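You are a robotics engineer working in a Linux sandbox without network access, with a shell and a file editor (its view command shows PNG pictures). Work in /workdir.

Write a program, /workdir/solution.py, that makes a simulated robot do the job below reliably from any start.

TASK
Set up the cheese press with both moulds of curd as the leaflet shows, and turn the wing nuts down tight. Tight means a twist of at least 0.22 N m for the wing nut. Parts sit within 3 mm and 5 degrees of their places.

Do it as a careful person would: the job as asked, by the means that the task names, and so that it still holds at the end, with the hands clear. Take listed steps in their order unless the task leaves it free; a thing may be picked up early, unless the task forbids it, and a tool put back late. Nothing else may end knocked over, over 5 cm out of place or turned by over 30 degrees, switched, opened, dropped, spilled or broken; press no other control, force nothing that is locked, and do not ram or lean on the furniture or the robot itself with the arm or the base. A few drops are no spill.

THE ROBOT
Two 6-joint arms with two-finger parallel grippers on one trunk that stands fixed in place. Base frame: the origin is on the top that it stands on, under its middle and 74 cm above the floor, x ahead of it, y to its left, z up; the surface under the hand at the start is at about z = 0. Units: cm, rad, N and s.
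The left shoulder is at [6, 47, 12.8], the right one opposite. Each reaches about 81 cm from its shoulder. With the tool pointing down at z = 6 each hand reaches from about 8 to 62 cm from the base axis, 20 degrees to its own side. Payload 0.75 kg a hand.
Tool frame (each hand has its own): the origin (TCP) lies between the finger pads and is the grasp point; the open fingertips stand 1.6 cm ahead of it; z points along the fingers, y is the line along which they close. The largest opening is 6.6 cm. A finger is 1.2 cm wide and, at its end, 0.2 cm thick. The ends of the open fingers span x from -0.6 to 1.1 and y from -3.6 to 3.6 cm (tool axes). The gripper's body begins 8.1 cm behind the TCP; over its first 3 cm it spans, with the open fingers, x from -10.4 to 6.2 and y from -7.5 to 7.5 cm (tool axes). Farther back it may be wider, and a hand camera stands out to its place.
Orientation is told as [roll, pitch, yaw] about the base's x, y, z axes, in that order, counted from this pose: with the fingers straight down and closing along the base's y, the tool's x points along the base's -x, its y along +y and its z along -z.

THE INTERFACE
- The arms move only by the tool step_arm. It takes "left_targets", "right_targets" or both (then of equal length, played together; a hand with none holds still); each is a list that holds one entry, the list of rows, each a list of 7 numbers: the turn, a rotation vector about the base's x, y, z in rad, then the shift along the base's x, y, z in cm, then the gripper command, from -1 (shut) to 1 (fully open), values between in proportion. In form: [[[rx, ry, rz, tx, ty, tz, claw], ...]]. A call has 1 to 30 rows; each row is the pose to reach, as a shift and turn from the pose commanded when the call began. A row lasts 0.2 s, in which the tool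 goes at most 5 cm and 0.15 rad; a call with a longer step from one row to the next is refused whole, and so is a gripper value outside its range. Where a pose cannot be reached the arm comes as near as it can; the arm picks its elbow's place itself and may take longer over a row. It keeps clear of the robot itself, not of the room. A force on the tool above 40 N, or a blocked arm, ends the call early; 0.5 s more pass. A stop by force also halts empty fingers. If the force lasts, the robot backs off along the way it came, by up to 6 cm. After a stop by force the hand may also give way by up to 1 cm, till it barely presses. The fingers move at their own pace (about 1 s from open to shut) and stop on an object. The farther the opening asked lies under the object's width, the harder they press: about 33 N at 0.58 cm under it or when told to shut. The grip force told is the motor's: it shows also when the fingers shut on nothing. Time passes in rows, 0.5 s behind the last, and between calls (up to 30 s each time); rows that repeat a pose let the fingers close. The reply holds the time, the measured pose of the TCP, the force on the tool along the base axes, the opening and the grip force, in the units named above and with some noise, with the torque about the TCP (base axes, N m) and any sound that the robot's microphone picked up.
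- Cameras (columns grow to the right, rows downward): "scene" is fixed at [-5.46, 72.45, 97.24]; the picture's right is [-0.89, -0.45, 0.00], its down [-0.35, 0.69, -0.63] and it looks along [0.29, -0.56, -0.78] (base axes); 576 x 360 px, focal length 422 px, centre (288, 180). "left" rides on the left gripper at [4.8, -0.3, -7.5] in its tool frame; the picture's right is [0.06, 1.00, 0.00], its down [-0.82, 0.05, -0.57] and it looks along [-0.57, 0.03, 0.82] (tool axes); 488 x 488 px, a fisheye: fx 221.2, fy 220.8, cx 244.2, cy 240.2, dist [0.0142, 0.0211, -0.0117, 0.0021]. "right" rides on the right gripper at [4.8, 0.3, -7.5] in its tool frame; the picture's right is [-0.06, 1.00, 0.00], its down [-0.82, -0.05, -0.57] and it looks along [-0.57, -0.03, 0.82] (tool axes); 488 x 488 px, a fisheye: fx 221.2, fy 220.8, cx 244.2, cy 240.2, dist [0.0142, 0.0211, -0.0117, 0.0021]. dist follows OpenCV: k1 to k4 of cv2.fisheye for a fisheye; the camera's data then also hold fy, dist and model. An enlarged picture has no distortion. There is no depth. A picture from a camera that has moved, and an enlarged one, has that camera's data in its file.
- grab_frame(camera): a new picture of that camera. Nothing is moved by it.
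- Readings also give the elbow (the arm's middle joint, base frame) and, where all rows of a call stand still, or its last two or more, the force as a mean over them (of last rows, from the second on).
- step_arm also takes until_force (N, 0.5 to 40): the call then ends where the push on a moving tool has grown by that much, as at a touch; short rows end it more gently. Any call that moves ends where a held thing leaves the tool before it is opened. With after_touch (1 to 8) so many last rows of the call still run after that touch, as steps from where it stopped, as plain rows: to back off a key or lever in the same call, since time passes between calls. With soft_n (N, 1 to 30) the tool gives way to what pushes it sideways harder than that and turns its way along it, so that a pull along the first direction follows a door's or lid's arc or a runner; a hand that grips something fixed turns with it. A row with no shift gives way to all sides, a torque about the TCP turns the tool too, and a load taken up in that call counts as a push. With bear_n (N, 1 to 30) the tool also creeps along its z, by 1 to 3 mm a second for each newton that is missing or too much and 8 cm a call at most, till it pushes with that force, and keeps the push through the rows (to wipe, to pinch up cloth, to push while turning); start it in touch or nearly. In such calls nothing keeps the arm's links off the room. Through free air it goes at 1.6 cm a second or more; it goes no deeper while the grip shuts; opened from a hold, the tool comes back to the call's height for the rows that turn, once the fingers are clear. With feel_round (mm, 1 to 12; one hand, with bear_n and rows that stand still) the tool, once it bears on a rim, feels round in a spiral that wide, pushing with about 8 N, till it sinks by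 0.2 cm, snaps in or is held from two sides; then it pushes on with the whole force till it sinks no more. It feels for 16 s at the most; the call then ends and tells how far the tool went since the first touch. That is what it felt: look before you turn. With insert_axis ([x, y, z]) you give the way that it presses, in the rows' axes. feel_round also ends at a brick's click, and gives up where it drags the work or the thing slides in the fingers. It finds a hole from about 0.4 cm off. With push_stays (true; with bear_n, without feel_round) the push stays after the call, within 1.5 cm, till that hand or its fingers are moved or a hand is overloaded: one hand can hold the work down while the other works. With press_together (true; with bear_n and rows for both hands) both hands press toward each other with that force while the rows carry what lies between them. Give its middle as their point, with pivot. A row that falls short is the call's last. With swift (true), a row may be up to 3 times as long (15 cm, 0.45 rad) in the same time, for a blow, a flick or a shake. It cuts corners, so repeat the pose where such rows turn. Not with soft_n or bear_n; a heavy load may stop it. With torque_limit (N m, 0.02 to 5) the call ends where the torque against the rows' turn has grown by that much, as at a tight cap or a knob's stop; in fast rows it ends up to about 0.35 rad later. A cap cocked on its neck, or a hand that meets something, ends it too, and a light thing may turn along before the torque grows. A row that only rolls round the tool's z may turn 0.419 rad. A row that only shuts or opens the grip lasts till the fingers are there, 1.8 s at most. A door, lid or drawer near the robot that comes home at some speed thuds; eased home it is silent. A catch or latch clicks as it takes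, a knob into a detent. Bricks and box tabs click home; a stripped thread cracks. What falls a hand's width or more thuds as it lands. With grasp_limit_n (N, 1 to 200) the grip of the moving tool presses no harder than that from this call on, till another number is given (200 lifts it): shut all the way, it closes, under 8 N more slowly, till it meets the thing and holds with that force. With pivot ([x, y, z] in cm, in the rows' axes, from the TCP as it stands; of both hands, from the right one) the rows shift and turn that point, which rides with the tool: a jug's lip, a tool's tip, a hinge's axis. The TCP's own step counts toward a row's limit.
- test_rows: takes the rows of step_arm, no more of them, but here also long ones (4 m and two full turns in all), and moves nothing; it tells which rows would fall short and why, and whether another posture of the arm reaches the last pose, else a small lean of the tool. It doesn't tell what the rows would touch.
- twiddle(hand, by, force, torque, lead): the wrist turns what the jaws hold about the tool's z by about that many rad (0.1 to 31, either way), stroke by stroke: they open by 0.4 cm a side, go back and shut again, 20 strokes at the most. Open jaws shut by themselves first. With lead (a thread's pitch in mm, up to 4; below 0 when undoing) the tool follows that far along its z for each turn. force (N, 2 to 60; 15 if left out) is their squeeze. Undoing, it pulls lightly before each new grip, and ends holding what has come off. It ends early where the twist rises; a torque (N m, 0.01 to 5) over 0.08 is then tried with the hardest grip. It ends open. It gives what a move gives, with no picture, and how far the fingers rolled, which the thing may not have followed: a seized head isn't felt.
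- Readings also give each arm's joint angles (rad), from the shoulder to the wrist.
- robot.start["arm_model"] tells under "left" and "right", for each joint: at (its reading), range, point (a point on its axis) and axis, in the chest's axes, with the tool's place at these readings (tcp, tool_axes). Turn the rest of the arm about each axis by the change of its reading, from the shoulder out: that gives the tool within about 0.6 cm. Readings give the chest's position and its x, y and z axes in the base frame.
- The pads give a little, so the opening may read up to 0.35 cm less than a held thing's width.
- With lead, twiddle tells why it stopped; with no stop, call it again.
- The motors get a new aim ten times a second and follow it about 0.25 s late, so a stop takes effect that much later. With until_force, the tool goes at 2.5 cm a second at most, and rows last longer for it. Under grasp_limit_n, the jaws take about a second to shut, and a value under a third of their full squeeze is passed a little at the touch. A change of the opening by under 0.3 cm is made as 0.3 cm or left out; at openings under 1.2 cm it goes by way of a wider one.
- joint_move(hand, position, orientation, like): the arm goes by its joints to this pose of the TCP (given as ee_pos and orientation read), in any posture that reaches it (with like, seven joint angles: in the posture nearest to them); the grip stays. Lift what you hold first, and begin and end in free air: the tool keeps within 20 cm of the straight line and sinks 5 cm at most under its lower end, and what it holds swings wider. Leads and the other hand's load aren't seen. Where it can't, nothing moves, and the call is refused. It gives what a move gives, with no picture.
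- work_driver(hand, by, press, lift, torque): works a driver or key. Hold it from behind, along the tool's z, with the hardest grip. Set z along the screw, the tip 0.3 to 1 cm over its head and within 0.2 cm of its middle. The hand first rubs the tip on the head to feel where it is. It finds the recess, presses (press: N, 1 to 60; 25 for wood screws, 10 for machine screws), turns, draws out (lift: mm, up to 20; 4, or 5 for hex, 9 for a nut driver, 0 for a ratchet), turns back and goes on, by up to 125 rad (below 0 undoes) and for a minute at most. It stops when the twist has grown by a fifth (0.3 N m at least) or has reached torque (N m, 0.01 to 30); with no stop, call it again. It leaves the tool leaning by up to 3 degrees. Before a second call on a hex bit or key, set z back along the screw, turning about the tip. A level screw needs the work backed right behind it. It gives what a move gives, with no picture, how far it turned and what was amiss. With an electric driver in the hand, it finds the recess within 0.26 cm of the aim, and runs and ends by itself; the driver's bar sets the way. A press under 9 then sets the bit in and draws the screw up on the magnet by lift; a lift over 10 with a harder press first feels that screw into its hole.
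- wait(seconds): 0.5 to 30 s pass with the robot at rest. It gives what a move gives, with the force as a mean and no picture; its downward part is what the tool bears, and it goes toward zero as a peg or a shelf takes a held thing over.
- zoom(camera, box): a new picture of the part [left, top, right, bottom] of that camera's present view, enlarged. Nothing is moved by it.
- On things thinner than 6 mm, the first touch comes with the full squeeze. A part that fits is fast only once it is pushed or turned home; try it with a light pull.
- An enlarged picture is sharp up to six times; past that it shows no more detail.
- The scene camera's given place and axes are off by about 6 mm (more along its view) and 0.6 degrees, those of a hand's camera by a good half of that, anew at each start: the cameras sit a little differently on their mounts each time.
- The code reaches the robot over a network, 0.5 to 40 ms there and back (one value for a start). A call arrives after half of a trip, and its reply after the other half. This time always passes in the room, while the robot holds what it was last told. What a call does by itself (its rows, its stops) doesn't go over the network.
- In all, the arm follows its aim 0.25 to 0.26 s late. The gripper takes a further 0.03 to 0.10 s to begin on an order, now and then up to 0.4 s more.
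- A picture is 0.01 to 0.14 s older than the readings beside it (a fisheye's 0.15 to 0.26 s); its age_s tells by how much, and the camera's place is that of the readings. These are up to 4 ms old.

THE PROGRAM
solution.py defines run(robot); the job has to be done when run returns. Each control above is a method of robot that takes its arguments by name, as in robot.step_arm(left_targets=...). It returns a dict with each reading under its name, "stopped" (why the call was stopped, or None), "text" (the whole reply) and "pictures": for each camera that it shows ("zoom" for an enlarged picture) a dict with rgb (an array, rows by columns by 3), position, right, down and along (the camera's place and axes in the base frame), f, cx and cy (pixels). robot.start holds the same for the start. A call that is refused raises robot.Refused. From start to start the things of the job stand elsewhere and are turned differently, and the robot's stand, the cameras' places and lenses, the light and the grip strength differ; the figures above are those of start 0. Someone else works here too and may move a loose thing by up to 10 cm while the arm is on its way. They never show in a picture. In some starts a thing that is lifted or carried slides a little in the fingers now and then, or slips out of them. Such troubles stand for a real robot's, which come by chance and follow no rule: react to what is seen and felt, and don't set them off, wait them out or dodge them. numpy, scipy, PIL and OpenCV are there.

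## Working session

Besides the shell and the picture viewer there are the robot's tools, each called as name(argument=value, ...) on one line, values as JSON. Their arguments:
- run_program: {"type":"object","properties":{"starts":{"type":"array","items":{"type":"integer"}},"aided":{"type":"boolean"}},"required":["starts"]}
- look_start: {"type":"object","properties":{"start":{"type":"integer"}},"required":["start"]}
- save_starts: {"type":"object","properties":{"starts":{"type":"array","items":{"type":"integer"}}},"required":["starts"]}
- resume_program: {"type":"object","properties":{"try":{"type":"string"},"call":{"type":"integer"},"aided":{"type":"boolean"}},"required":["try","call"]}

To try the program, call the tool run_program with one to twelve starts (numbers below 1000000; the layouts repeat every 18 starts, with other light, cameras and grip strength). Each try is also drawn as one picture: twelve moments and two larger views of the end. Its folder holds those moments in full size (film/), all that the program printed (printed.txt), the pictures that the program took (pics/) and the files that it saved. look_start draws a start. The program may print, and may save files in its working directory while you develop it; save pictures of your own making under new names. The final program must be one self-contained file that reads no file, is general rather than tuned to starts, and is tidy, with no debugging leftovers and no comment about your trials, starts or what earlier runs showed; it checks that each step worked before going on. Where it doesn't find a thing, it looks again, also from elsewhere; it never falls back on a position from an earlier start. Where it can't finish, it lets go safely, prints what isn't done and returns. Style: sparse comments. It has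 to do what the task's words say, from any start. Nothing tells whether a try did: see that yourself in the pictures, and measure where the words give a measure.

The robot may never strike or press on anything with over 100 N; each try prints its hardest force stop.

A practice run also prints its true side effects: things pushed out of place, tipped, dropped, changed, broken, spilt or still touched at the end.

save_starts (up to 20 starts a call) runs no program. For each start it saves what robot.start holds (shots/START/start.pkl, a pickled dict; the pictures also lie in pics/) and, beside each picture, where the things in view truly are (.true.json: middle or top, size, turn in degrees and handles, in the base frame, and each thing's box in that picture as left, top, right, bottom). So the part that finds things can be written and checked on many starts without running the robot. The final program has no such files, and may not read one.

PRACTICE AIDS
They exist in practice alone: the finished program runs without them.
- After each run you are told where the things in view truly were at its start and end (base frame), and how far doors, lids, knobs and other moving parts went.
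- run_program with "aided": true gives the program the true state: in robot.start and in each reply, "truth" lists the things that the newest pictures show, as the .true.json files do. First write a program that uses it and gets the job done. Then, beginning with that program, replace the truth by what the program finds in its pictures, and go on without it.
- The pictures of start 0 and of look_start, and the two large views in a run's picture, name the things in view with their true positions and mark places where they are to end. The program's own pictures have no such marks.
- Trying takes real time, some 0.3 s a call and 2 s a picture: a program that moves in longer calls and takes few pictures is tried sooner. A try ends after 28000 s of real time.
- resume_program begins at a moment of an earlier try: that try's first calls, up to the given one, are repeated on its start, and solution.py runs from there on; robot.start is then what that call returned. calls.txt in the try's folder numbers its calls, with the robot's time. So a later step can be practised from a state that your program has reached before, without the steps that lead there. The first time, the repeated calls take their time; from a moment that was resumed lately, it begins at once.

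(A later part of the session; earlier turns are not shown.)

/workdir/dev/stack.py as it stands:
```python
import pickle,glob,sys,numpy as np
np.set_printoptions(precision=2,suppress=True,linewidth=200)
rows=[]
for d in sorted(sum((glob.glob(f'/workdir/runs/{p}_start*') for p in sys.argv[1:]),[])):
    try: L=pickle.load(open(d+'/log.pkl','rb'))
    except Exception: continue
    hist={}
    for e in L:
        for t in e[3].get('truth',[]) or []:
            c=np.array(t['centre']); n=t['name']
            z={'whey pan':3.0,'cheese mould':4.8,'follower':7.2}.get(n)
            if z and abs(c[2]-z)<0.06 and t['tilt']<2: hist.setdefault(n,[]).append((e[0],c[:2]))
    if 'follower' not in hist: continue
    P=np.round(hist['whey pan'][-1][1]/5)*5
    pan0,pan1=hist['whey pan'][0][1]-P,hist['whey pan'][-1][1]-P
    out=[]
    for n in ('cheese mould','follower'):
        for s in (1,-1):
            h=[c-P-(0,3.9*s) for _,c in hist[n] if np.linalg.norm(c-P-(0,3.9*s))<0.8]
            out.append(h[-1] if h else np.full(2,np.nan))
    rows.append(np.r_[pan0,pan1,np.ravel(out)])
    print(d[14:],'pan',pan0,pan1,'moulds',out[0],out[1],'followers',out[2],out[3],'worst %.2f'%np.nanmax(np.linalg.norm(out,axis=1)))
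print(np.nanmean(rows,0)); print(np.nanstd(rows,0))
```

```bash
cd /workdir; cat src/d_arm.py
```

```text
# ---------------------------------------------------------------- arms

SHOULDER_JOINT, ROLL_JOINT = np.eye(6)[[1, 5]]


class Arm:
    """One arm, in true coordinates: the readings corrected by the errors that calibration finds."""
    # Joint zeros, tilt and shift of the arm's base, turn and shift of the camera on its mount.
    ERRORS = np.r_[rad([2, 1.5, 1.5, 3.5, 2.5, 2]), rad([0.6] * 2), [0.6] * 3, rad([0.4] * 3), [0.35] * 3]
    JERK = np.array([1.6, 0, 3.2, 1.8, 2.1, 1.6]) * 1e-3

    def __init__(self, rig, side):
        self.rig, self.side, self.sign = rig, side, 1 if side == "left" else -1
        self.chain = Chain(rig.reply["arm_model"][side], rig.reply["chest position"])
        self.errors = np.zeros(len(self.ERRORS))
        self.slack, self.strain, self.claw = np.zeros(6), np.zeros(6), 1.0
        self.load = self.grasp = self.hold = self.stopped = None
        self.read()
        self.aimed = self.q
        self.eye = inv(self.chain.pose(self.q)) @ Picture(rig.reply["pictures"][side]).told

    def read(self):
        told = {key[len(self.side) + 1:]: v for key, v in self.rig.reply.items() if key.startswith(self.side + "_")}
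        tool = frame(told["ee_pos"], Rotation.from_euler("xyz", told["orientation"]).as_rotvec()) @ frame(v=(0, np.pi, 0))
        angles = np.array(told["joint angles"])[Chain.JOINTS]
        pose, J = self.chain.motion(angles)
        weights = 1 / np.r_[[0.001] * 3, [0.007] * 3]
        J, miss = J * weights[:, None], gap(tool, pose) * weights
        self.q = angles + np.linalg.solve(J.T @ J + np.eye(6) / 0.0008 ** 2, J.T @ miss)
        self.width, self.force, self.torque = told["grip_width"], np.array(told["wrist_force"]), np.array(told["torque"])

    def footing(self, errors):
        return frame(self.chain.shoulder + errors[8:11], (*errors[6:8], 0)) @ frame(-self.chain.shoulder)

    def tool(self, q, errors=None):
        errors = self.errors if errors is None else errors
        return self.footing(errors) @ self.chain.pose(q + errors[:6])

    def camera(self, q, errors=None):
        errors = self.errors if errors is None else errors
        return self.tool(q, errors) @ self.eye @ frame(errors[14:], errors[11:14])

    @property
    def pose(self):
        return self.tool(self.q)

    @property
    def wound(self):
        """The last joint's angle, clockwise from behind."""
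        return self.chain.signs[5] * self.q[5]

    @property
    def play(self):
        """How far friction lets each joint trail its aim."""
        return np.array([4.5, 4 + 0.17 * norm(self.pose[:2, 3] - self.chain.shoulder[:2]), 8, 2, 2.6, 4.5]) * 1e-3

    def off_base(self, T):
        """How far the hand keeps from the zone round the arm's foot that the robot will not enter."""
        P = apply(T, OPEN_HAND)
        return np.hypot(norm(P[:, :2] - self.chain.shoulder[:2], axis=1), 3 * (P[:, 2] - 7.5).clip(0)).min() - 11.2

    def solve(self, T, near=None, margin=0.06):
        """The readings at which the tool truly has pose T, or None."""
        T = inv(self.footing(self.errors)) @ T
        q = self.chain.solve(T, np.zeros(6) if near is None else near)
        if q is None:
            return None
        q = q - self.errors[:6]
        return q if self.chain.within(q, margin) and min(q[2], q[2] + self.errors[2]) > 0.2 + 2 * margin else None

    def call(self, name, turned=0.0, **options):
        """Work one of the robot's controls; turned is the change of the joints' aims. False if it was stopped."""
        try:
            before, self.rig.reply = self.q, getattr(self.rig.robot, name)(**options)
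        except self.rig.robot.Refused as refusal:
            raise Trouble(f"the robot refused a move: {refusal}") from None
        for arm in self.rig.arms:
            arm.read()
        self.stopped, self.aimed = self.rig.reply["stopped"], self.aimed + turned
        behind = self.slack + turned - (self.q - before)
        self.slack = np.clip(behind, -self.play, self.play)
        self.strain = self.strain + behind - self.slack
        if self.stopped:
            self.aimed, self.slack, self.strain = self.q, self.play * (0, 1, 1, 0, 0, 0), np.zeros(6)
        return not self.stopped

    def holds(self):
        if self.stopped:
            self.aim([np.zeros(6)] * 4)
        return self.width > 0.1

    def wake(self):
        """Command the pose that is read, so that the joints' aims are known."""
        self.aimed, self.slack = self.q, self.play * (0, 1, 1, 0, 0, 0)
        self.call("joint_move", hand=self.side, **{name: list(self.rig.reply[f"{self.side}_{key}"]) for name, key in (
            ("position", "ee_pos"), ("orientation", "orientation"), ("like", "joint angles"))})

    def aim(self, turns, **options):
        """Send the joints' aims through these changes, a row each."""
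        base = self.chain.pose(self.aimed)
        rows = [[*map(float, gap(self.chain.pose(self.aimed + d), base)), self.claw] for d in turns]
        return self.call("step_arm", turns[-1], **{self.side + "_targets": [rows]}, **options)

    def follow(self, path, speed=3.6, **options):
        """Go through the joint angles of path, leading each joint by its friction. False if stopped."""
        knots = np.vstack([self.q, path])
        poses = [self.chain.pose(q) for q in knots]
        steps = np.array([gap(b, a) for a, b in zip(poses, poses[1:])])
        length = np.r_[0, np.cumsum(np.maximum(norm(steps[:, 3:], axis=1) / speed, norm(steps[:, :3], axis=1) / 0.105) + 1e-6)]
        n = int(np.ceil(length[-1]))
        marks = np.linspace(0, 1, n + 1) if n < 4 else np.cumsum(np.r_[0, 0.5, np.ones(n - 1), 0.5]) / n
        qs = np.column_stack([np.interp(marks * length[-1], length, column) for column in knots.T])
        for first in range(1, len(qs), 28):
            lead, turns = self.slack, []
            for before, q in zip(qs[first - 1:], qs[first:first + 28]):
                lead = np.clip(lead + 6 * (q - before), -self.play, self.play)
                turns.append(q + lead - self.q - self.slack)
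            if not self.aim(turns + turns[-1:] * (first + 28 >= len(qs)), **options):
                return False
        return True

    def straight(self, goal, start=None):
        """Joint angles along the straight line to goal, or None."""
        q = self.q if start is None else start
        begin, path = self.tool(q), []
        way = gap(goal, begin)
        for t in np.linspace(0, 1, int(max(norm(way[3:]) / 1.5, norm(way[:3]) / 0.1)) + 2)[1:]:
            q = self.solve(nudged(begin, t * way), q, 0.01)
            if q is None:
                return None
            path.append(q)

    def move(self, goal, **options):
        path = self.straight(goal)
        if path is None:
            raise Trouble("a pose is out of reach")
        return self.follow(path, **options)

    def leverage(self, q):
        """How far the tool sinks for a turn of the shoulder."""
        return -self.chain.motion(q + self.errors[:6])[1][5, 1]

    def sink(self, depth):
        """Lower the tool by the shoulder alone, which keeps it from jerking sideways."""
        return self.follow([self.q + SHOULDER_JOINT * depth / self.leverage(self.q)], speed=0.3)

    def poise(self, goal, height):
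        """Go to where the shoulder alone has that far to lower the tool to goal."""
        q = self.solve(goal, self.q, 0.0)
        if q is None:
            raise Trouble("a pose is out of reach")
        self.move(self.tool(q - SHOULDER_JOINT * height / self.leverage(q)), speed=0.6)

    def settle(self, goal, within, point=(0, 0, 0), spin=0.02, tries=8):
        """Set the other joints so that the shoulder alone can lower a point of the tool to its place."""
        offset, scale = frame(point), np.r_[0.008, 0.008, spin, [within] * 3]
        for _ in range(tries):
            here = self.pose @ offset
            miss = gap(goal @ offset, here) / scale
            J = jacobian(lambda d: gap(self.tool(self.q + d) @ offset, here), 6)[1] / scale[:, None]
            options = []
            for used in itertools.product((0, 1), repeat=5):
                A = J * np.insert(used, 1, 1)
                step = np.linalg.solve(A.T @ A + np.eye(6) * 300, A.T @ miss)
                options.append((np.sum((miss - J @ step) ** 2) + np.sum((A * self.JERK) ** 2), step * (1 - SHOULDER_JOINT)))
            step = min(options, key=lambda option: option[0])[1]
            say("  settle", options[0][0], miss * scale, step * 1e3)  #D
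            if options[0][0] < 2 or not step.any():
                return
            self.follow([self.q + step])

    def roll(self, angle, step=0.14, **options):
        """Turn the last joint alone; a positive angle is clockwise from behind. False if stopped."""
        n = int(abs(angle) / step) + 1
        for first in range(0, n, 28):
            turns = [ROLL_JOINT * self.chain.signs * angle * (k + 1) / n for k in range(min(28, n - first))]
            if not self.aim(turns + turns[-1:] * 2, **options):
                return False
        return True

    def height_over(self, goal):
        return self.pose[2, 3] - goal[2, 3]

    def relax(self):
        """Take back what the aims have run ahead of the joints."""
        self.aim([-self.strain - self.slack] * 2)
        self.strain, self.slack = np.zeros(6), np.zeros(6)

    def raised(self, q, height):
        """Joint angles from q up to a height, drawing in where the arm is too short; or None."""
        path, T = [q], self.tool(q)
        while T[2, 3] < height - 0.01:
            T = shifted(T, UP * min(2, height - T[2, 3]))
            inward = (self.chain.shoulder - T[:3, 3]) * (1, 1, 0)
            for _ in range(6):
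                q = self.solve(T, path[-1], 0.035)
                if q is not None:
                    break
                T = shifted(T, inward / norm(inward) * np.sign(norm(inward) - 30))
            else:
                return None
            path.append(q)

    def over(self, T, height):
        """The pose that far above T, or the nearest one that the arm reaches."""
        q = self.solve(T, margin=0.01)
        path = None if q is None else self.raised(q, T[2, 3] + height)
        return shifted(T, UP * height) if path is None else self.tool(path[-1])

    def rise(self, height):
        goal = self.over(self.pose, height)
        for _ in range(3):
            if self.height_over(goal) < -0.4:
                self.move(goal, speed=1.5)

    def grip(self, width, limit=None):
        self.claw = float(np.clip(width / 3.3 - 1, -1, 1))
        self.aim([np.zeros(6)] * 3, **({"grasp_limit_n": limit} if limit else {}))

    def look(self, at=None, span=None):
        """A picture of the hand's camera, or an enlarged one of span cm round a point."""
        if at is None:
            data = self.rig.robot.grab_frame(camera=self.side)["pictures"][self.side]
        else:
            lens = self.rig.lenses[self.side]
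            lens.pose = self.camera(self.q)
            half, size = np.clip(span * lens.scale(at) / 2, 41, 115), np.array(lens.rgb.shape[1::-1])
            middle = np.clip(lens.project(at), half, size - half)
            box = [*map(float, middle - half), *map(float, middle + half)]
            data = self.rig.robot.zoom(camera=self.side, box=box)["pictures"]["zoom"]
        picture = Picture(data)
        picture.arm, picture.width = self, self.width
        picture.q = self.chain.solve(picture.told @ inv(self.eye), self.q)
        if picture.q is None:
            picture.q = self.q
        return self.locate(picture)

    def look_at(self, shape, pose):
        near = 2 * shape.radius * self.rig.lenses[self.side].focal[0] / norm(pose[:3, 3] - self.camera(self.q)[:3, 3]) > 230
        return self.look() if near and shape.radius > 4 else self.look(apply(pose, shape.middle), 2 * shape.radius + 2)

    def locate(self, picture):
        picture.pose, picture.tool = self.camera(picture.q), self.tool(picture.q)
        picture.blockers = [(picture.tool, fingers(round(picture.width, 1)) + [RAIL])]
        return picture


class Rig:
    """The robot, and the fit of both arms' errors and the press's place to all that the cameras saw."""

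    def __init__(self, robot):
        self.robot, self.reply = robot, robot.start
        self.lenses = {side: Picture(robot.start["pictures"][side]) for side in ("left", "right")}
        self.arms = [Arm(self, side) for side in self.lenses]
        self.spread = np.r_[Arm.ERRORS, Arm.ERRORS, 30, 30, 1]
        self.guess, self.state = np.zeros(len(self.spread)), np.zeros(len(self.spread))
        self.cov, self.sightings = np.diag(self.spread ** 2), []

    @property
    def press(self):
        return flat(*self.state[-3:-1], 0, self.state[-1])

    def assume(self, pose):
        self.guess[-3:] = self.state[-3:] = pose[0, 3], pose[1, 3], yaw_of(pose)

    def share(self, arm):
        n = len(Arm.ERRORS)
        return np.r_[np.arange(n) + n * self.arms.index(arm), -3, -2, -1]

    def expect(self, arm, q, thing, x):
        """Where the press or the fingers should stand as the camera sees it."""
        pose = flat(*x[-3:-1], 0, x[-1]) if thing is PRESS else arm.tool(q, x[:-3])
        return inv(arm.camera(q, x[:-3])) @ pose

    def note(self, picture, thing, pose, cov):
        self.sightings.append(dict(arm=picture.arm, q=picture.q, thing=thing, camera=picture.pose, pose=pose, at=None,
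                                   white=np.linalg.cholesky(inv(cov + spread_of(0.04, 0.02))).T))
        for _ in range(4):
            A, b = np.diag(self.spread ** -2.0), (self.guess - self.state) / self.spread ** 2
            for s in self.sightings:
                part = self.share(s["arm"])
                x = self.state[part]
                if s["at"] is None or np.abs((x - s["at"]) / self.spread[part]).max() > 0.25:
                    s["at"] = x
                    s["miss"], s["J"] = jacobian(lambda d: s["white"] @ gap(
                        s["pose"], s["camera"] @ self.expect(s["arm"], s["q"], s["thing"], x + d)), len(x))
                miss = s["miss"] + s["J"] @ (x - s["at"])
                weight = 1 / (1 + miss @ miss / 40) if s is not self.sightings[-1] or _ else 1
                A[np.ix_(part, part)] += weight * s["J"].T @ s["J"]
                b[part] -= weight * s["J"].T @ miss
            self.cov = inv(A)
            self.state = self.state + self.cov @ b
        for arm in self.arms:
            arm.errors = self.state[self.share(arm)[:-3]]
```

```bash
cd /workdir; cat src/b_shapes.py; ls runs | tail -40; python dev/stack.py 038 037
```

```text
# ---------------------------------------------------------------- shapes

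class Solid:
    """A convex body."""

    def __init__(self, corners):
        self.corners = np.array(corners, float)
        self.planes = np.unique(ConvexHull(self.corners).equations.round(5), axis=0)
        self.middle = (self.corners.min(0) + self.corners.max(0)) / 2
        self.radius = norm(self.corners - self.middle, axis=1).max()

    def outside(self, P):
        """About how far each point lies outside."""
        return (self.planes[:, :3] @ P.T + self.planes[:, 3:]).max(0)

    def maybe_hides(self, eye, P):
        rays = P - eye
        return norm(np.cross(rays, self.middle - eye), axis=1) < (self.radius + 0.5) * norm(rays, axis=1)

    def hides(self, eye, P, grow):
        a = self.planes[:, :3] @ eye + self.planes[:, 3] - grow
        b = P @ self.planes[:, :3].T + self.planes[:, 3] - grow
        t = a / np.where(np.abs(a - b) < 1e-9, 1e-9, a - b)
        enter = np.where(b < a, t, 0).max(1).clip(0)
        leave = np.where(b < a, 1, t).min(1).clip(None, 1)
        return enter < leave

    def shell(self, pitch):
        """Points spread over the surface."""
        low, high = self.corners.min(0), self.corners.max(0)
        P = grid(*(np.linspace(a, b, int((b - a) / pitch) + 2) for a, b in zip(low, high)))
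        for _ in range(3):
            out = P @ self.planes[:, :3].T + self.planes[:, 3]
            P = P - out.max(1).clip(0)[:, None] * self.planes[out.argmax(1), :3]
        return P[self.outside(P) > -0.3]


def grid(*ranges):
    return np.stack(np.meshgrid(*ranges, indexing="ij"), -1).reshape(-1, len(ranges)).astype(float)


def block(x, y, z):
    """A box; a single number stands for a span to both sides."""
    return Solid(grid(*((-s, s) if np.isscalar(s) else s for s in (x, y, z))))


def drum(r, z0, z1, at=(0, 0), top=None):
    a = np.arange(20) * np.pi / 10
    return Solid([(at[0] + s * np.cos(t), at[1] + s * np.sin(t), z) for t in a for s, z in ((r, z0), (top or r, z1))])


def line(a, b, n):
    """Points on an edge. Each has its direction, whether hue alone tells it, and the side from which it shows."""
    a, b = np.array(a, float), np.array(b, float)
    t = (np.arange(n)[:, None] + 0.75) / (n + 0.5)
    return np.c_[a + t * (b - a), np.tile((b - a) / norm(b - a), (n, 1)), np.zeros((n, 2))]


def circle(r, z, n, at=(0, 0)):
    a = (np.arange(n) + 0.5) * 2 * np.pi / n
    return np.c_[at[0] + r * np.cos(a), at[1] + r * np.sin(a), np.full(n, z), -np.sin(a), np.cos(a), np.zeros((n, 3))]


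def oblong(x, y, z, nx, ny, corner=0.2):
    return np.vstack([line((s * (corner - x), -s * y, z), (s * (x - corner), -s * y, z), nx) for s in (1, -1)]
                     + [line((s * x, s * (corner - y), z), (s * x, s * (y - corner), z), ny) for s in (1, -1)])


def by_hue(loop):
    return loop + np.eye(8)[6]


def from_outside(loop):
    return loop + np.eye(8)[7]


def from_inside(loop):
    return loop - np.eye(8)[7]


class Shape:
    """What is known of a thing: its edges, solid bulk and round sides, points that show its colour, the turn after
    which it looks the same, the tilts at which it can lie, and the tilt from which it rocks back upright."""

    def __init__(self, name, edges, solids, sides=(), skin=None, colour=None, period=None, height=0, rests=(0,), rocks=0.0):
        self.name, self.edges, self.solids, self.sides = name, np.vstack(edges), solids, sides
        self.skin = None if skin is None else skin[:, :3]
        self.colour, self.period, self.rests, self.rocks = colour, period, rad(rests), rocks
        self.shell = np.vstack([s.shell(max(0.6, s.radius / 14)) for s in solids] or [self.edges[:, :3]])
        self.radius, self.height = norm(self.shell[:, :2], axis=1).max(), max(height, self.shell[:, 2].max())
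        self.middle = UP * self.height / 2
        self.vivid, self.rough = colour in ("red", "wood", "blue"), 0.07 * (colour == "red")

    def outline(self, eye):
        """The edge points that can be seen from eye, in the thing's own frame."""
        E = self.edges
        parts = [E[E[:, 7] * np.sum(np.cross(E[:, 3:6], UP) * (eye - E[:, :3]), 1) >= 0]]
        for at, r, z0, z1, n in self.sides:
            d = eye[:2] - at
            if norm(d) > r * 1.2:
                for a in np.arctan2(d[1], d[0]) + np.arccos(r / norm(d)) * np.array([1, -1]):
                    x, y = at[0] + r * np.cos(a), at[1] + r * np.sin(a)
                    parts.append(line((x, y, z0), (x, y, z1), n))
        E = np.vstack(parts)
        for solid in self.solids:
            E = E[~solid.hides(eye, E[:, :3], -0.025)]
        return E


AXIS = (0.0, 0.0)
RODS, RINGS = ((10.8, 0.0), (-10.8, 0.0)), ((3.9, 0.0), (-3.9, 0.0))
BASE_TOP, SHOULDER, ROD_TIP = 2.38, 14.3, 16.12

PRESS = Shape(
    "press",
    [oblong(13, 7, BASE_TOP, 32, 18), oblong(13, 7, 0, 16, 8), oblong(8.68, 5.18, BASE_TOP, 16, 9)]
    + [circle(0.3, ROD_TIP, 12, at) for at in RODS] + [circle(0.4, ROD_TIP - 0.23, 8, at) for at in RODS],
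    [block(13, 7, (0, BASE_TOP))] + [drum(0.59, BASE_TOP, SHOULDER, at) for at in RODS]
    + [drum(0.39, SHOULDER, ROD_TIP - 0.23, at) for at in RODS]
    + [drum(0.39, ROD_TIP - 0.23, ROD_TIP, at, 0.3) for at in RODS],
    [(at, 0.6, 4.5, SHOULDER - 0.3, 14) for at in RODS] + [(at, 0.4, SHOULDER + 0.4, ROD_TIP - 0.3, 4) for at in RODS],
    oblong(12, 6, BASE_TOP, 12, 6), "wood", np.pi)

PAN = Shape(
    "whey pan",
    [by_hue(oblong(8.43, 4.93, 0.25, 30, 24, 0.8)), by_hue(from_inside(oblong(8.5, 5, 2.1, 36, 28, 0.8)))]
    + [loop for at in RINGS for loop in (
        circle(3.085, 0.8, 24, at), circle(3.32, 0.8, 36, at), from_outside(circle(3.35, 0.3, 30, at)),
        from_inside(circle(2.98, 0.3, 36, at)), from_outside(circle(2.99, 0.7, 36, at)))],
    [block(8.48, (s * 4.72, s * 4.98), (0.3, 2.1)) for s in (1, -1)]
    + [block((s * 8.22, s * 8.48), 4.98, (0.3, 2.1)) for s in (1, -1)] + [block(8.42, 4.92, (0, 0.28))],
    (), np.vstack([oblong(8.15, 4.65, 1.5, 8, 5), oblong(8.55, 5.05, 1.5, 8, 5)]), "blue", np.pi, height=2.4)

RIM = Shape("rim", [by_hue(from_inside(oblong(8.5, 5, 2.25, 40, 30, 0.8)))], [])

MOULD = Shape(
    "mould", [circle(2.89, 5.13, 40), circle(2.6, 5.13, 28), circle(2.9, 0.08, 32)], [drum(2.88, 0.05, 5.13)],
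    [(AXIS, 2.9, 0.5, 4.7, 8)], circle(0.9, 5.13, 10), "curd", rests=(0, 90), rocks=0.45)

LIP = Shape("lip", [circle(2.6, 5.13, 40)], [])

FOLLOWER = Shape(
    "follower", [circle(2.5, 1.12, 40), circle(1.39, 3.87, 28), circle(2.5, 0.03, 32)],
    [drum(2.5, 0, 1.12), drum(1.39, 1.12, 3.87)], [(AXIS, 1.39, 1.5, 3.6, 6)],
    np.vstack([circle(0.8, 3.87, 8), circle(2, 1.12, 12), circle(2.51, 0.6, 12)]), "wood", rests=(0, 112, 180), rocks=0.65)

BAR = Shape(
    "bar", [oblong(12.98, 1.79, 1.96, 36, 7), oblong(12.98, 1.79, 0.05, 20, 4)] + [circle(0.68, 1.94, 12, at) for at in RODS],
    [block(12.98, 1.79, (0, 1.96))], (), np.vstack([oblong(9, 0.9, 1.96, 10, 1), oblong(9, 1.8, 1, 5, 1)]), "wood", np.pi,
    rests=(0, 90), rocks=0.87)

SPRING = Shape(
    "spring", [circle(1.07, 2.66, 28), circle(0.685, 2.66, 16), circle(1.07, 0.3, 20)], [drum(1.07, 0.3, 2.66)],
    [(AXIS, 1.07, 0.5, 2.45, 8)], np.vstack([circle(0.87, 2.66, 8), circle(1.08, 1.5, 16)]), "red",
    rests=(0, 90), rocks=0.3)

COLLAR = Shape(
    "collar", [circle(1.275, 0.97, 32), circle(0.46, 0.97, 14), circle(1.275, 0.02, 24)], [drum(1.275, 0, 0.97)],
    [(AXIS, 1.275, 0, 0.97, 2)], np.vstack([circle(0.87, 0.97, 8), circle(1.28, 0.5, 16)]), "brass",
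    rests=(0, 90), rocks=0.7)

WING = ((0.79, 1.24), (1.17, 2.45), (1.9, 2.45), (2.16, 2.12), (2.16, 0.9), (0.92, 0.27))
NUT = Shape(
    "wing nut",
    [circle(0.92, 1.24, 22), circle(0.425, 1.24, 16), circle(0.92, 0.03, 14)]
    + [line((s * a[0], y, a[1]), (s * b[0], y, b[1]), n) for s in (1, -1) for y in (0.215, -0.215)
       for a, b, n in zip(WING, WING[1:], (3, 3, 1, 2, 2))],
    [drum(0.92, 0, 1.24)] + [Solid([(s * x, y, z) for x, z in WING for y in (0.215, -0.215)]) for s in (1, -1)],
    [(AXIS, 0.92, 0, 1.24, 2)], np.vstack([circle(0.68, 1.24, 10), circle(0.93, 0.6, 10)]), "grey", np.pi,
    rests=(0, 90, 120), rocks=0.5)


def on_card(u, v):
    return u, -9.65 + v * 0.451, v * 0.892


CARD = Shape(
    "leaflet",
    [line(on_card(-21, v), on_card(21, v), n) for v, n in ((0, 30), (14, 12), (29.7, 30))]
    + [line(on_card(s * u, 0.8), on_card(s * u, v), n) for s in (1, -1)
       for u, v, n in ((4.05, 26.6, 7), (12.15, 26.6, 7), (21, 29.7, 24))],
    [Solid([(x, y, z) for x in (21, -21) for y, z in ((-9.65, 0), (3.75, 26.5), (9.65, 0))])])

FINGERTIP = 1.66
RAIL = block((-2.3, 2.7), 7.5, (-10.6, -8))
HAND = [RAIL, Solid([(x, s * y, z) for x, y in ((2.7, 7.5), (4.6, 4)) for s in (1, -1) for z in (-10.6, -8.8)]),
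        block((2.7, 6.2), 1.6, (-10, -7.7)), block((-10.5, -2.3), 2.6, (-14.6, -9.6)), drum(4.5, -24, -10.6)]


@functools.lru_cache(64)
def fingers(width):
    """The two fingers in the tool's frame."""
    sections = ((FINGERTIP, -0.25, 0.85, 0.2), (-1, -0.8, 1.45, 1.25), (-5, -2, 2.5, 3.0), (-8, -2, 2.5, 3.4))
    return [Solid([(x, side * (width / 2 + y), z) for z, *xs, thick in sections for x in xs for y in (0, thick)])
            for side in (1, -1)]


OPEN_HAND = np.vstack([solid.shell(1.5) for solid in HAND[:4] + fingers(6.6)])


def finger_outline(width):
    y, edges = width / 2, []
    for s in (1, -1):
        edges += [line((0.82, s * y, FINGERTIP), (-0.2, s * y, FINGERTIP), 10),
                  line((-0.2, s * y, FINGERTIP), (-0.78, s * y, -2), 16),
                  line((0.82, s * (y + 0.07), FINGERTIP), (1.37, s * (y + 1.19), -1), 12)]
    return Shape("fingers", edges, [])
035_start156
036_start155
037_start161
037_start168
037_start169
037_start170
037_start171
037_start172
037_start173
037_start174
037_start175
037_start176
037_start177
037_start178
038_start179
038_start180
038_start181
038_start182
038_start183
038_start184
038_start185
038_start186
038_start187
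038_start188
038_start189
038_start190
039_start188
040_start188
041_start191
041_start192
041_start193
041_start194
041_start195
041_start196
041_start197
041_start198
041_start199
041_start200
041_start201
041_start202
037_start161 pan [-0.1  0.1] [0.  0.1] moulds [0.  0.2] [0.  0.2] followers [0.  0.2] [0.  0.2] worst 0.20
037_start168 pan [-0.1  0.1] [-0.1  0.1] moulds [-0.1  0.2] [-0.1  0.2] followers [-0.1  0.1] [-0.2  0.2] worst 0.28
037_start169 pan [-0.1  0.1] [-0.1  0.1] moulds [-0.2  0.1] [-0.1  0.2] followers [-0.2  0.2] [0.  0.2] worst 0.28
037_start170 pan [0.1 0.1] [-0.1  0.1] moulds [-0.1  0.1] [-0.1  0. ] followers [-0.1  0.2] [-0.1 -0.1] worst 0.22
037_start171 pan [-0.1  0.1] [-0.1  0.1] moulds [-0.1  0.2] [-0.1  0.2] followers [-0.1  0.2] [0.  0.1] worst 0.22
037_start172 pan [0.1 0. ] [-0.1  0.1] moulds [-0.1  0.2] [0.  0.1] followers [-0.1  0.2] [0.  0.1] worst 0.22
037_start173 pan [-0.1  0.1] [-0.1  0.1] moulds [-0.1  0.2] [-0.2  0.2] followers [-0.2  0.1] [-0.2  0.3] worst 0.36
037_start174 pan [-0.1  0.1] [-0.1  0.1] moulds [-0.2  0.2] [-0.1  0.2] followers [-0.2  0.2] [-0.1  0.2] worst 0.28
037_start175 pan [-0.1  0.1] [-0.1  0.1] moulds [-0.1  0.2] [-0.1  0.2] followers [-0.2  0.2] [-0.1  0.2] worst 0.28
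037_start176 pan [0.  0.1] [0.  0.1] moulds [0.  0.1] [-0.1  0.1] followers [0.  0.2] [-0.1  0.2] worst 0.22
037_start177 pan [0.1 0. ] [ 0.  -0.1] moulds [-0.1 -0.1] [ 0.1 -0.1] followers [-0.1 -0.1] [ 0.2 -0.1] worst 0.22
037_start178 pan [-0.1  0.1] [-0.1  0.1] moulds [-0.1  0.1] [-0.1  0.2] followers [-0.2  0.2] [-0.1  0.2] worst 0.28
038_start179 pan [-16.6  18. ] [-0.1  0.1] moulds [-0.2  0.2] [-0.1  0.2] followers [-0.2  0.1] [0.  0.2] worst 0.28
038_start180 pan [-0.1  0.1] [-0.1  0.1] moulds [-0.1  0.2] [-0.1  0.2] followers [-0.2  0.2] [-0.1  0.2] worst 0.28
038_start181 pan [-0.1  0.1] [-0.1  0.1] moulds [-0.1  0.2] [-0.1  0.1] followers [-0.1  0.2] [-0.1  0.1] worst 0.22
038_start182 pan [-0.1  0.1] [-0.1  0.1] moulds [0.  0.1] [-0.1  0.2] followers [0.  0.1] [-0.2  0.2] worst 0.28
038_start183 pan [-0.1  0.1] [-0.1  0.1] moulds [-0.1  0.2] [-0.1  0.2] followers [-0.2  0.2] [-0.2  0.2] worst 0.28
038_start184 pan [-0.1  0.1] [-0.1  0. ] moulds [-0.2  0.1] [-0.1 -0.1] followers [-0.2  0. ] [ 0. -0.] worst 0.22
038_start185 pan [-0.1  0.1] [-0.1  0.1] moulds [-0.1  0. ] [-0.1  0.2] followers [0. 0.] [-0.2  0.2] worst 0.28
038_start186 pan [-0.1  0.1] [-0.1  0.1] moulds [-0.2  0.1] [-0.1  0.2] followers [-0.3  0.2] [-0.2  0.2] worst 0.36
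038_start187 pan [-0.1  0.1] [-0.1  0.1] moulds [-0.2  0.2] [-0.1  0.1] followers [-0.2  0.2] [-0.1  0.2] worst 0.28
038_start189 pan [-0.1  0.1] [-0.1  0.1] moulds [-0.2  0.1] [-0.1  0.2] followers [-0.3  0.1] [-0.2  0.2] worst 0.32
038_start190 pan [-0.1  0.1] [-0.1  0.1] moulds [-0.1  0.1] [-0.1  0.1] followers [-0.2  0.2] [-0.2  0.1] worst 0.28
[-0.79  0.87 -0.09  0.09 -0.12  0.14 -0.09  0.14 -0.15  0.15 -0.1   0.15]
[3.37 3.65 0.03 0.04 0.06 0.08 0.05 0.09 0.09 0.08 0.1  0.1 ]
```

```bash
cd /workdir; grep -n "" runs/038_start186/notes.txt | grep -v settle | sed -n '/plan whey/,/plan bar/p' | cut -c1-220 | head -120; cat dev/debug.py
```

```text
30:[76] plan whey pan left 3.06 0.28 lean 0.00 0.00  [11.23 26.84  2.51]
31:[79] confirm whey pan [15.77 25.33  1.29] 69.36 0.82 0.82 true [16.2, 25.2, 1.2] y-111 t0
35:[86] take [-0.   -0.08 -0.03]
36:[89] hold whey pan 0.24 0.84 128 [-0.36  0.05 -0.25] [ 0.03 -0.03 -0.06]
37:[95] hold whey pan 0.24 0.82 129 [0.26 0.26 0.  ] [-0.   -0.01  0.04]
38:[96] seat press 1.00 33 [ 0.02 -0.1   0.1 ]
41:[101] entry 0.58 [-0.59 -0.22  0.1 ] [ 0.07 -0.09  0.63] [0.4 1.1 5.2]
42:[102]   down 0.15 [ 0.05 -0.09  0.48] 0.47 [-1.2  0.4  8.5] 
43:[103]   down 0.38 [ 0.07 -0.11  0.41] 0.40 [-1.1  1.5 14.8] 
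44:[103] before left 0.40 [-1.1  1.5 14.8] 
45:[104] after 0.36 [-0.09 -0.37  0.44] [ 5.5 -5.3  4.7]  
46:[105] after 0.10 [-0.11  0.26  0.21] [  6.5 -12.9   1.6]  
47:[106]   down 0.21 [-0.1   0.25  0.12] 0.00 [ 4.6 -5.9 10.5] 
48:[107]   down 0.45 [-0.1   0.25  0.12] 0.00 [ 3.5 -4.4 11.3] 
49:[107] pressed 0.00 [ 3.5 -4.4 11.3] 
50:[114] seat press 1.00 91 [-0.02 -0.07  0.09]
51:[115] placed whey pan 0.84 138 [-2.14 -1.16 -0.33] [ 0.01  0.14 -0.  ] true [29.9, 0.1, 3.0] y-90 t0
52:[118] seat press 0.90 166 [0.01 0.06 0.11]
53:[119] placed whey pan 1.00 137 [-0.18 -0.48 -0.22] [-0.05  0.05  0.09] true [29.9, 0.1, 3.0] y-90 t0
54:[122] seat press 0.95 128 [ 0.03 -0.05  0.12]
55:[123] placed whey pan 1.00 134 [-0.   -0.05  0.08] [-0.06  0.1   0.1 ] true [29.9, 0.1, 3.0] y-90 t0
56:[123] plan mould left 1.21 5.80 lean 0.00 0.00  [33.59 24.82  4.73]
57:[128] confirm mould [33.34 24.83  2.58] 0.00 0.84 0.83 true [33.9, 24.5, 2.6] y-84 t0
59:[133] take [-0.03  0.1  -0.14]
60:[136] hold mould 5.74 0.73 93 [ 0.1  -0.06 -0.1 ] [ 0.01 -0.06 -0.05]
61:[142] hold mould 5.74 0.77 93 [0.02 0.01 0.05] [-0.    0.    0.01]
62:[143] seat whey pan 0.86 173 [-0.09  0.09  0.25]
63:[144]  close 0.73 48 [0.   0.   0.01]
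65:[147] entry 0.40 [ 0.16 -0.06 -0.06] [-0.04  0.01  0.23] [ 1.  -0.8  1.6]
66:[148]   down 0.00 [-0.01 -0.01 -0.14] -0.14 [ 1.8 -1.   4.5] 
67:[149]   down 0.23 [-0.01 -0.03 -0.16] -0.16 [ 1.1 -0.2 10.5] 
68:[157] seat whey pan 0.80 75 [-0.13  0.01  0.08]
69:[158] placed mould 0.82 33 [-0.39  0.08 -0.  ] [-0.06  0.07 -0.03] true [29.8, 4.0, 4.8] y7 t0
70:[162] seat whey pan 0.83 156 [-0.02  0.08  0.25]
71:[163] placed mould 0.79 100 [ 0.15  0.39 -0.  ] [-0.11  0.06 -0.12] true [29.8, 4.0, 4.8] y7 t0
72:[163] plan mould left 1.69 5.80 lean 10.00 10.00  [42.5  16.44  4.9 ]
73:[168] confirm mould [42.43 16.23  2.64] 0.00 0.89 0.83 true [42.9, 15.9, 2.6] y-99 t0
77:[175] take [ 0.1   0.01 -0.16]
78:[178] hold mould 5.76 0.76 90 [-0.06 -0.34  0.02] [-0.17 -0.06 -0.16]
79:[183] hold mould 5.76 0.75 95 [0.03 0.07 0.03] [ 0.   -0.01 -0.01]
80:[184] seat whey pan 0.87 116 [-0.05 -0.05  0.3 ]
81:[185]  close 0.77 62 [0.   0.02 0.  ]
83:[188] entry 0.40 [-0.17 -0.2  -0.21] [0.   0.02 0.19] [ 0.  -1.   0.1]
84:[189]   down 0.00 [-0.12  0.11 -0.18] -0.18 [ 2.1 -2.6  8. ] 
85:[190]   down 0.25 [-0.12  0.09 -0.18] -0.18 [ 1.6 -2.4 10.4] 
86:[196] seat whey pan 0.80 173 [-0.04 -0.04  0.27]
87:[197] placed mould 0.82 100 [ 0.02 -0.52 -0.  ] [-0.11  0.02 -0.13] true [29.8, -3.8, 4.8] y-128 t0
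88:[200] seat whey pan 0.84 134 [-0.    0.03  0.24]
89:[201] placed mould 0.81 99 [-0.24  0.15  0.  ] [-0.1   0.03 -0.1 ] true [29.8, -3.8, 4.8] y-128 t0
90:[201] plan follower left 3.75 2.80 lean 0.00 0.00  [27.92 47.17  4.31]
91:[207] confirm follower [27.69 47.13  2.08] 105.26 0.69 0.87 true [28.6, 47.0, 2.0] y-114 t0
93:[212] take [-0.07  0.02 -0.06]
94:[215] hold follower 2.64 0.90 58 [ 0.03 -0.28 -0.03] [-0.1  -0.06 -0.03]
95:[220] hold follower 2.64 0.82 58 [-0.02 -0.01  0.03] [-0.  0. -0.]
96:[221] seat mould 0.84 45 [-0.11  0.07  0.06]
97:[222]  close 0.95 55 [-0.   -0.01  0.08]
104:[230] entry 2.20 [ 0.34 -0.26  0.25] [-0.07  0.08  2.07] [0.8 0.5 2.2]
105:[231]   down 0.00 [-0.03  0.02  1.74] 1.74 [ 0.3 -0.6  2. ] 
106:[232]   down 0.00 [-0.04  0.04  1.3 ] 1.30 [0.5 0.  1.6] 
107:[233]   down 0.00 [-0.03  0.04  0.58] 0.58 [ 0.9 -1.9  1.1] 
108:[234]   down 0.00 [-0.03  0.01  0.1 ] 0.10 [1.2 0.3 1.1] 
109:[235]   down 0.13 [ 0.03  0.   -0.02] -0.02 [0.2 0.3 9.1] 
110:[239] placed follower 0.97 38 [-0.06  0.05 -0.  ] [-0.22  0.06  0.16] true [29.7, 4.1, 7.2] y-39 t0
111:[239] plan follower left 4.38 2.80 lean 10.00 10.00  [33.86 38.85  4.42]
112:[245] confirm follower [33.83 38.84  2.04] -0.00 0.84 0.86 true [34.7, 38.6, 2.0] y-80 t0
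116:[254] take [ 0.02 -0.01 -0.12]
117:[257] hold follower 2.66 0.81 69 [-0.22 -0.07  0.04] [ 0.04 -0.05  0.04]
118:[261] hold follower 2.66 0.80 69 [-0.01  0.03  0.04] [ 0.  0. -0.]
119:[262] seat mould 0.88 59 [-0.07 -0.    0.15]
120:[263]  close 0.86 59 [0.01 0.   0.04]
122:[266] entry 2.20 [ 1.05  0.3  -0.18] [-0.2   0.29  1.47] [-0.7  3.9 -0.4]
123:[267]   down 0.00 [-0.15  0.2   0.87] 0.87 [ 1.1 -1.4  0. ] 
124:[268]   down 0.00 [-0.15  0.25  0.34] 0.34 [ 0.2 -0.8  1.1] 
125:[269]   down 0.00 [-0.09  0.21  0.04] 0.04 [ 1.2 -2.6  1.2] 
126:[273] placed follower 1.00 38 [ 0.04 -0.08  0.  ] [-0.03  0.02  0.29] true [29.8, -3.8, 7.2] y-111 t0
127:[273] plan bar right 1.79 3.60 lean 10.00 10.00  [ 46.54 -26.41   2.23]


# ================================================================ development aids (not in the final program)
import pickle as _pickle, time as _time
np.set_printoptions(precision=2, suppress=True, linewidth=220)
_LOG, _NOTES = [], []


class _Recorder:
    def __init__(self, robot):
        self._robot, self.start, self.Refused, self.n = robot, robot.start, robot.Refused, 0
        _LOG.append((0, "start", {}, _strip(robot.start)))

    def __getattr__(self, name):
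        def call(**k):
            r = getattr(self._robot, name)(**k)
            self.n += 1
            _LOG.append((self.n, name, k, _strip(r)))
            return r
        return call


def _strip(r):
    r = dict(r)
    r["pictures"] = {c: {k: v for k, v in p.items() if k != "rgb"} for c, p in r.get("pictures", {}).items()}
    return r


def say(*a):
    _NOTES.append(f"[{len(_LOG) - 1}] " + " ".join(f"{v:.2f}" if isinstance(v, float) else str(v) for v in a))


def draw(p, items, scale=1):
    im = cv2.resize(np.clip(p.rgb, 0, 255).astype(np.uint8)[:, :, ::-1].copy(), None, fx=scale, fy=scale, interpolation=cv2.INTER_CUBIC)
    for (shape, pose, *o), col in zip(items, itertools.cycle([(0, 255, 0), (255, 0, 255), (0, 255, 255), (255, 255, 0)])):
        E = p.outline(shape, pose, *o)
        if len(E):
            for u in p.project(apply(pose, E[:, :3])):
                cv2.circle(im, tuple((u * scale * 4 - 2).astype(int)), 4, col, -1, shift=2)
    return im


def _finish():
    _pickle.dump(_LOG, open("log.pkl", "wb"))
    open("notes.txt", "w").write("\n".join(_NOTES) + "\n")


_SNAPS = [0]


def snap(tag, p, *items):
    _SNAPS[0] += 1
    cv2.imwrite(f"s{len(_LOG) - 1:04d}_{tag}.jpg", draw(p, items))


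_STATES = {}


def keep(job):
    rig, s = job.rig, _LOG[0][3]
    _STATES[len(_LOG) - 1] = _pickle.loads(_pickle.dumps(dict(
        start={k: v for k, v in s.items() if k not in ("truth", "taken", "text")}, state=rig.state, guess=rig.guess, cov=rig.cov, card=job.card,
        reply={k: v for k, v in rig.reply.items() if k.startswith(("left_", "right_"))},
        grey={a.side: g for a, g in job.grey.items()}, active=[a.side for a in job.active],
        aimed=[a.aimed for a in job.arms], arms=[(a.slack, a.claw, a.hold, None if a.load is None else job.parts.index(a.load)) for a in job.arms],
        parts=[(p.pose, p.found, p.seated) for p in job.parts])))
    _pickle.dump(_STATES, open("states.pkl", "wb"))


def restore(robot, blob):
    import base64
    d = _pickle.loads(base64.b64decode(blob))
    rec = _Recorder(robot)
    start = dict(d["start"])
    start["pictures"] = {c: dict(p, rgb=np.zeros((488, 488, 3), np.uint8)) for c, p in start["pictures"].items()}
    rec.start = start
    _LOG[0] = (0, "start", {}, _strip(start))
    job = Job(rec)
    rig = job.rig
    rig.state, rig.guess, rig.cov, job.card, rig.reply = d["state"], d["guess"], d["cov"], d["card"], d["reply"]
    for a, (slack, claw, hold, load) in zip(job.arms, d["arms"]):
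        a.errors, a.slack, a.claw, a.hold = rig.state[rig.share(a)[:-3]], slack, claw, hold
        a.load = None if load is None else job.parts[load]
        a.read()
        a.aimed = d['aimed'][job.arms.index(a)] if 'aimed' in d else a.q
        if a.side in d["grey"]: job.grey[a] = d["grey"][a.side]
    job.active = [a for a in job.arms if a.side in d["active"]]
    for p, v in zip(job.parts, d["parts"]):
        p.pose, p.found, p.seated = v
    return job


def nuts(job):
    return " ".join(f"{t['centre']} {t['yaw']:.0f} {t['tilt']:.0f}" for t in job.rig.reply.get("truth", []) if t["name"] == "wing nut" and t["centre"][2] > 5)


def truly(job, part, pose=None):
    pose = part.pose if pose is None else pose
    c = apply(pose, part.shape.middle)
    T = [t for e in _LOG[-3:] for t in e[3].get("truth", []) if part.shape.name in t["name"] and (part.shape is COLLAR) == ("collar" in t["name"])]
    if not T:
        return ""
    t = min(T[::-1], key=lambda t: norm(t["centre"] - c))
    return f"true {t['centre']} y{t['yaw']:.0f} t{t['tilt']:.0f}"




def pan_truth(arm):
    if not AIDED[0]:
        return ""
    r = arm.rig.robot.grab_frame(camera=arm.side)
    return " ".join(f"{t['name'][:5]} {t['centre']} y{t['yaw']:.1f} t{t['tilt']:.1f}" for t in r.get("truth", []) if "pan" in t["name"] or "base" in t["name"] or t["name"] == "cheese press")


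AIDED = [False]
```

```bash
cd /workdir; cat dev/trace.py; python dev/trace.py 038_start186 232 240 left; python dev/trace.py 038_start186 146 155 left;  python dev/trace.py 038_start186 187 195 left; python dev/trace.py 038_start186 267 273 left; grep -n RELEASE src/*.py
```

```text
import pickle,sys,numpy as np
np.set_printoptions(precision=2,suppress=True,linewidth=200)
L=pickle.load(open(f'/workdir/runs/{sys.argv[1]}/log.pkl','rb')); side=sys.argv[4]
for n,name,k,r in L[int(sys.argv[2]):int(sys.argv[3])+1]:
    rows=k.get(side+'_targets',[[]])[0]
    if side+'_ee_pos' not in r: print(n,name); continue
    print(n,name[:5],len(rows),np.array(rows[-1]) if rows else '',{a:b for a,b in k.items() if 'targets' not in a},'->',r[side+'_ee_pos'],'q6',r[side+'_joint angles'][-1],'w',r[side+'_grip_width'],r[side+'_finger_force'],r[side+'_wrist_force'],(r['stopped'] or '')[:8]+(r['stopped'] or '')[11:17]+(r['stopped'] or '')[30:48])
232 step_ 3 [-0.   -0.   -0.   -0.02 -0.04 -0.39 -1.  ] {} -> [29.62, 3.22, 10.46] q6 2.147 w 2.64 20.5 [0.5, 0.0, 1.6] 
233 step_ 3 [-0.    0.   -0.   -0.04  0.   -0.69 -1.  ] {} -> [29.63, 3.22, 9.74] q6 2.147 w 2.64 21.2 [0.9, -1.9, 1.1] 
234 step_ 2 [ 0.    0.   -0.   -0.03 -0.02 -0.46 -1.  ] {} -> [29.62, 3.19, 9.26] q6 2.147 w 2.64 21.1 [1.2, 0.3, 1.1] 
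235 step_ 2 [-0.    0.   -0.   -0.02 -0.05 -0.44 -1.  ] {} -> [29.68, 3.18, 9.14] q6 2.147 w 2.64 21.5 [0.2, 0.3, 9.1] 
236 step_ 2 [-0.02 -0.01  0.    0.37 -0.1   1.2  -1.  ] {} -> [29.67, 3.19, 9.15] q6 2.147 w 2.64 20.8 [0.4, 0.0, -0.5] 
237 step_ 3 [0.   0.   0.   0.   0.   0.   0.12] {} -> [29.61, 3.27, 9.17] q6 2.147 w 3.76 0.1 [-0.5, 1.4, -1.6] 
238 step_ 4 [-0.02 -0.01  0.   -0.15 -0.09  4.35  0.12] {} -> [29.6, 3.26, 12.61] q6 2.147 w 3.76 0.1 [-0.7, 1.1, -1.2] 
239 zoom
240 step_ 4 [ 0.02  0.01  0.01 -0.17  0.07  6.23  0.12] {} -> [29.52, 3.17, 20.03] q6 2.145 w 3.76 0.1 [-2.9, 3.5, -2.2] 
146 step_ 3 [-0.03 -0.02 -0.   -0.06 -0.13  0.09 -1.  ] {} -> [29.8, 3.15, 7.71] q6 1.881 w 5.74 20.9 [1.9, -3.0, -1.4] 
147 step_ 4 [ 0.04  0.02 -0.   -0.08  0.16 -2.   -1.  ] {} -> [29.76, 3.2, 7.02] q6 1.883 w 5.74 21.2 [1.0, -0.8, 1.6] 
148 step_ 3 [-0.   -0.   -0.   -0.04 -0.02 -0.4  -1.  ] {} -> [29.78, 3.17, 6.65] q6 1.885 w 5.74 21.2 [1.8, -1.0, 4.5] 
149 step_ 2 [ 0.    0.   -0.   -0.02 -0.03 -0.34 -1.  ] {} -> [29.78, 3.16, 6.63] q6 1.885 w 5.74 21.0 [1.1, -0.2, 10.5] 
150 step_ 2 [-0.02 -0.01  0.    0.33 -0.15  1.28 -1.  ] {} -> [29.8, 3.19, 6.67] q6 1.885 w 5.74 20.9 [0.4, 1.9, -3.1] 
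151 step_ 3 [0. 0. 0. 0. 0. 0. 1.] {} -> [29.74, 3.16, 6.67] q6 1.885 w 6.6 0.1 [0.4, 0.2, 0.1] 
152 step_ 4 [-0.02 -0.01  0.   -0.14 -0.12  5.12  1.  ] {} -> [29.75, 3.18, 10.95] q6 1.885 w 6.6 0.0 [-0.8, 0.9, -2.1] 
153 step_ 4 [ 0.    0.01 -0.   -7.14  7.39 -0.71  1.  ] {} -> [22.74, 10.16, 11.37] q6 1.962 w 6.6 0.2 [2.2, -2.5, 1.0] 
154 step_ 28 [ 0.26 -0.11 -2.83  6.87  4.63  4.2   1.  ] {} -> [29.1, 14.84, 15.19] q6 -1.087 w 6.6 0.1 [0.9, -0.3, -1.5] 
155 step_ 3 [ 0.01 -0.   -0.15  0.44  0.39  0.34  1.  ] {} -> [29.53, 15.29, 15.54] q6 -1.253 w 6.6 0.0 [-0.8, 0.8, -1.7] 
187 step_ 3 [-0.04 -0.01  0.    0.12 -0.06  0.32 -1.  ] {} -> [29.65, -4.85, 7.48] q6 -0.449 w 5.76 20.8 [2.7, -5.3, -1.7] 
188 step_ 3 [ 0.03  0.02 -0.   -0.06  0.14 -2.11 -1.  ] {} -> [29.64, -4.81, 6.96] q6 -0.452 w 5.76 20.8 [0.0, -1.0, 0.1] 
189 step_ 3 [ 0.01  0.   -0.   -0.08  0.22 -0.72 -1.  ] {} -> [29.55, -4.71, 6.58] q6 -0.457 w 5.76 20.7 [2.1, -2.6, 8.0] 
190 step_ 2 [ 0.    0.   -0.   -0.05  0.12 -0.42 -1.  ] {} -> [29.53, -4.71, 6.59] q6 -0.457 w 5.76 20.2 [1.6, -2.4, 10.4] 
191 step_ 2 [-0.04 -0.01  0.01  0.2  -0.37  1.77 -1.  ] {} -> [29.54, -4.73, 6.6] q6 -0.457 w 5.76 20.8 [1.4, -3.3, 0.2] 
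192 step_ 3 [0. 0. 0. 0. 0. 0. 1.] {} -> [29.61, -4.73, 6.6] q6 -0.457 w 6.6 0.0 [1.6, -3.6, 0.7] 
193 step_ 4 [-0.02 -0.01  0.01  0.14  0.03  5.53  1.  ] {} -> [29.51, -4.67, 11.16] q6 -0.454 w 6.6 0.1 [0.6, 0.6, -2.3] 
194 step_ 9 [ 0.26 -0.07 -0.61  4.66  5.7   2.54  1.  ] {} -> [34.06, 0.86, 15.22] q6 -1.169 w 6.6 0.0 [-4.5, 5.4, -2.8] 
195 grab_frame
267 step_ 3 [ 0.01  0.01  0.   -0.06  0.22 -1.05 -1.  ] {} -> [29.48, -4.81, 10.32] q6 0.108 w 2.66 20.6 [1.1, -1.4, 0.0] 
268 step_ 3 [ 0.    0.    0.    0.    0.06 -0.64 -1.  ] {} -> [29.47, -4.77, 9.79] q6 0.108 w 2.66 20.6 [0.2, -0.8, 1.1] 
269 step_ 2 [ 0.    0.    0.    0.    0.05 -0.45 -1.  ] {} -> [29.51, -4.79, 9.49] q6 0.108 w 2.66 21.0 [1.2, -2.6, 1.2] 
270 step_ 2 [-0.03 -0.01 -0.    0.2  -0.25  1.25 -1.  ] {} -> [29.51, -4.76, 9.48] q6 0.108 w 2.66 21.0 [0.2, 1.5, -2.3] 
271 step_ 3 [0.   0.   0.   0.   0.   0.   0.12] {} -> [29.58, -4.73, 9.49] q6 0.108 w 3.66 0.1 [-0.6, -0.4, -0.4] 
272 step_ 4 [-0.02 -0.01  0.    0.05  0.05  4.55  0.12] {} -> [29.48, -4.78, 13.08] q6 0.105 w 3.66 0.1 [-0.5, 1.4, -2.3] 
273 zoom
src/f_plan.py:12:RELEASE, LOOK = 0.9, 3.5
src/f_plan.py:203:                     grip.width + RELEASE, rise, shunned, -2.4 * screwed(shape, seat), needed)
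src/h_job.py:276:        part, width = arm.load, arm.grasp.width + RELEASE
```

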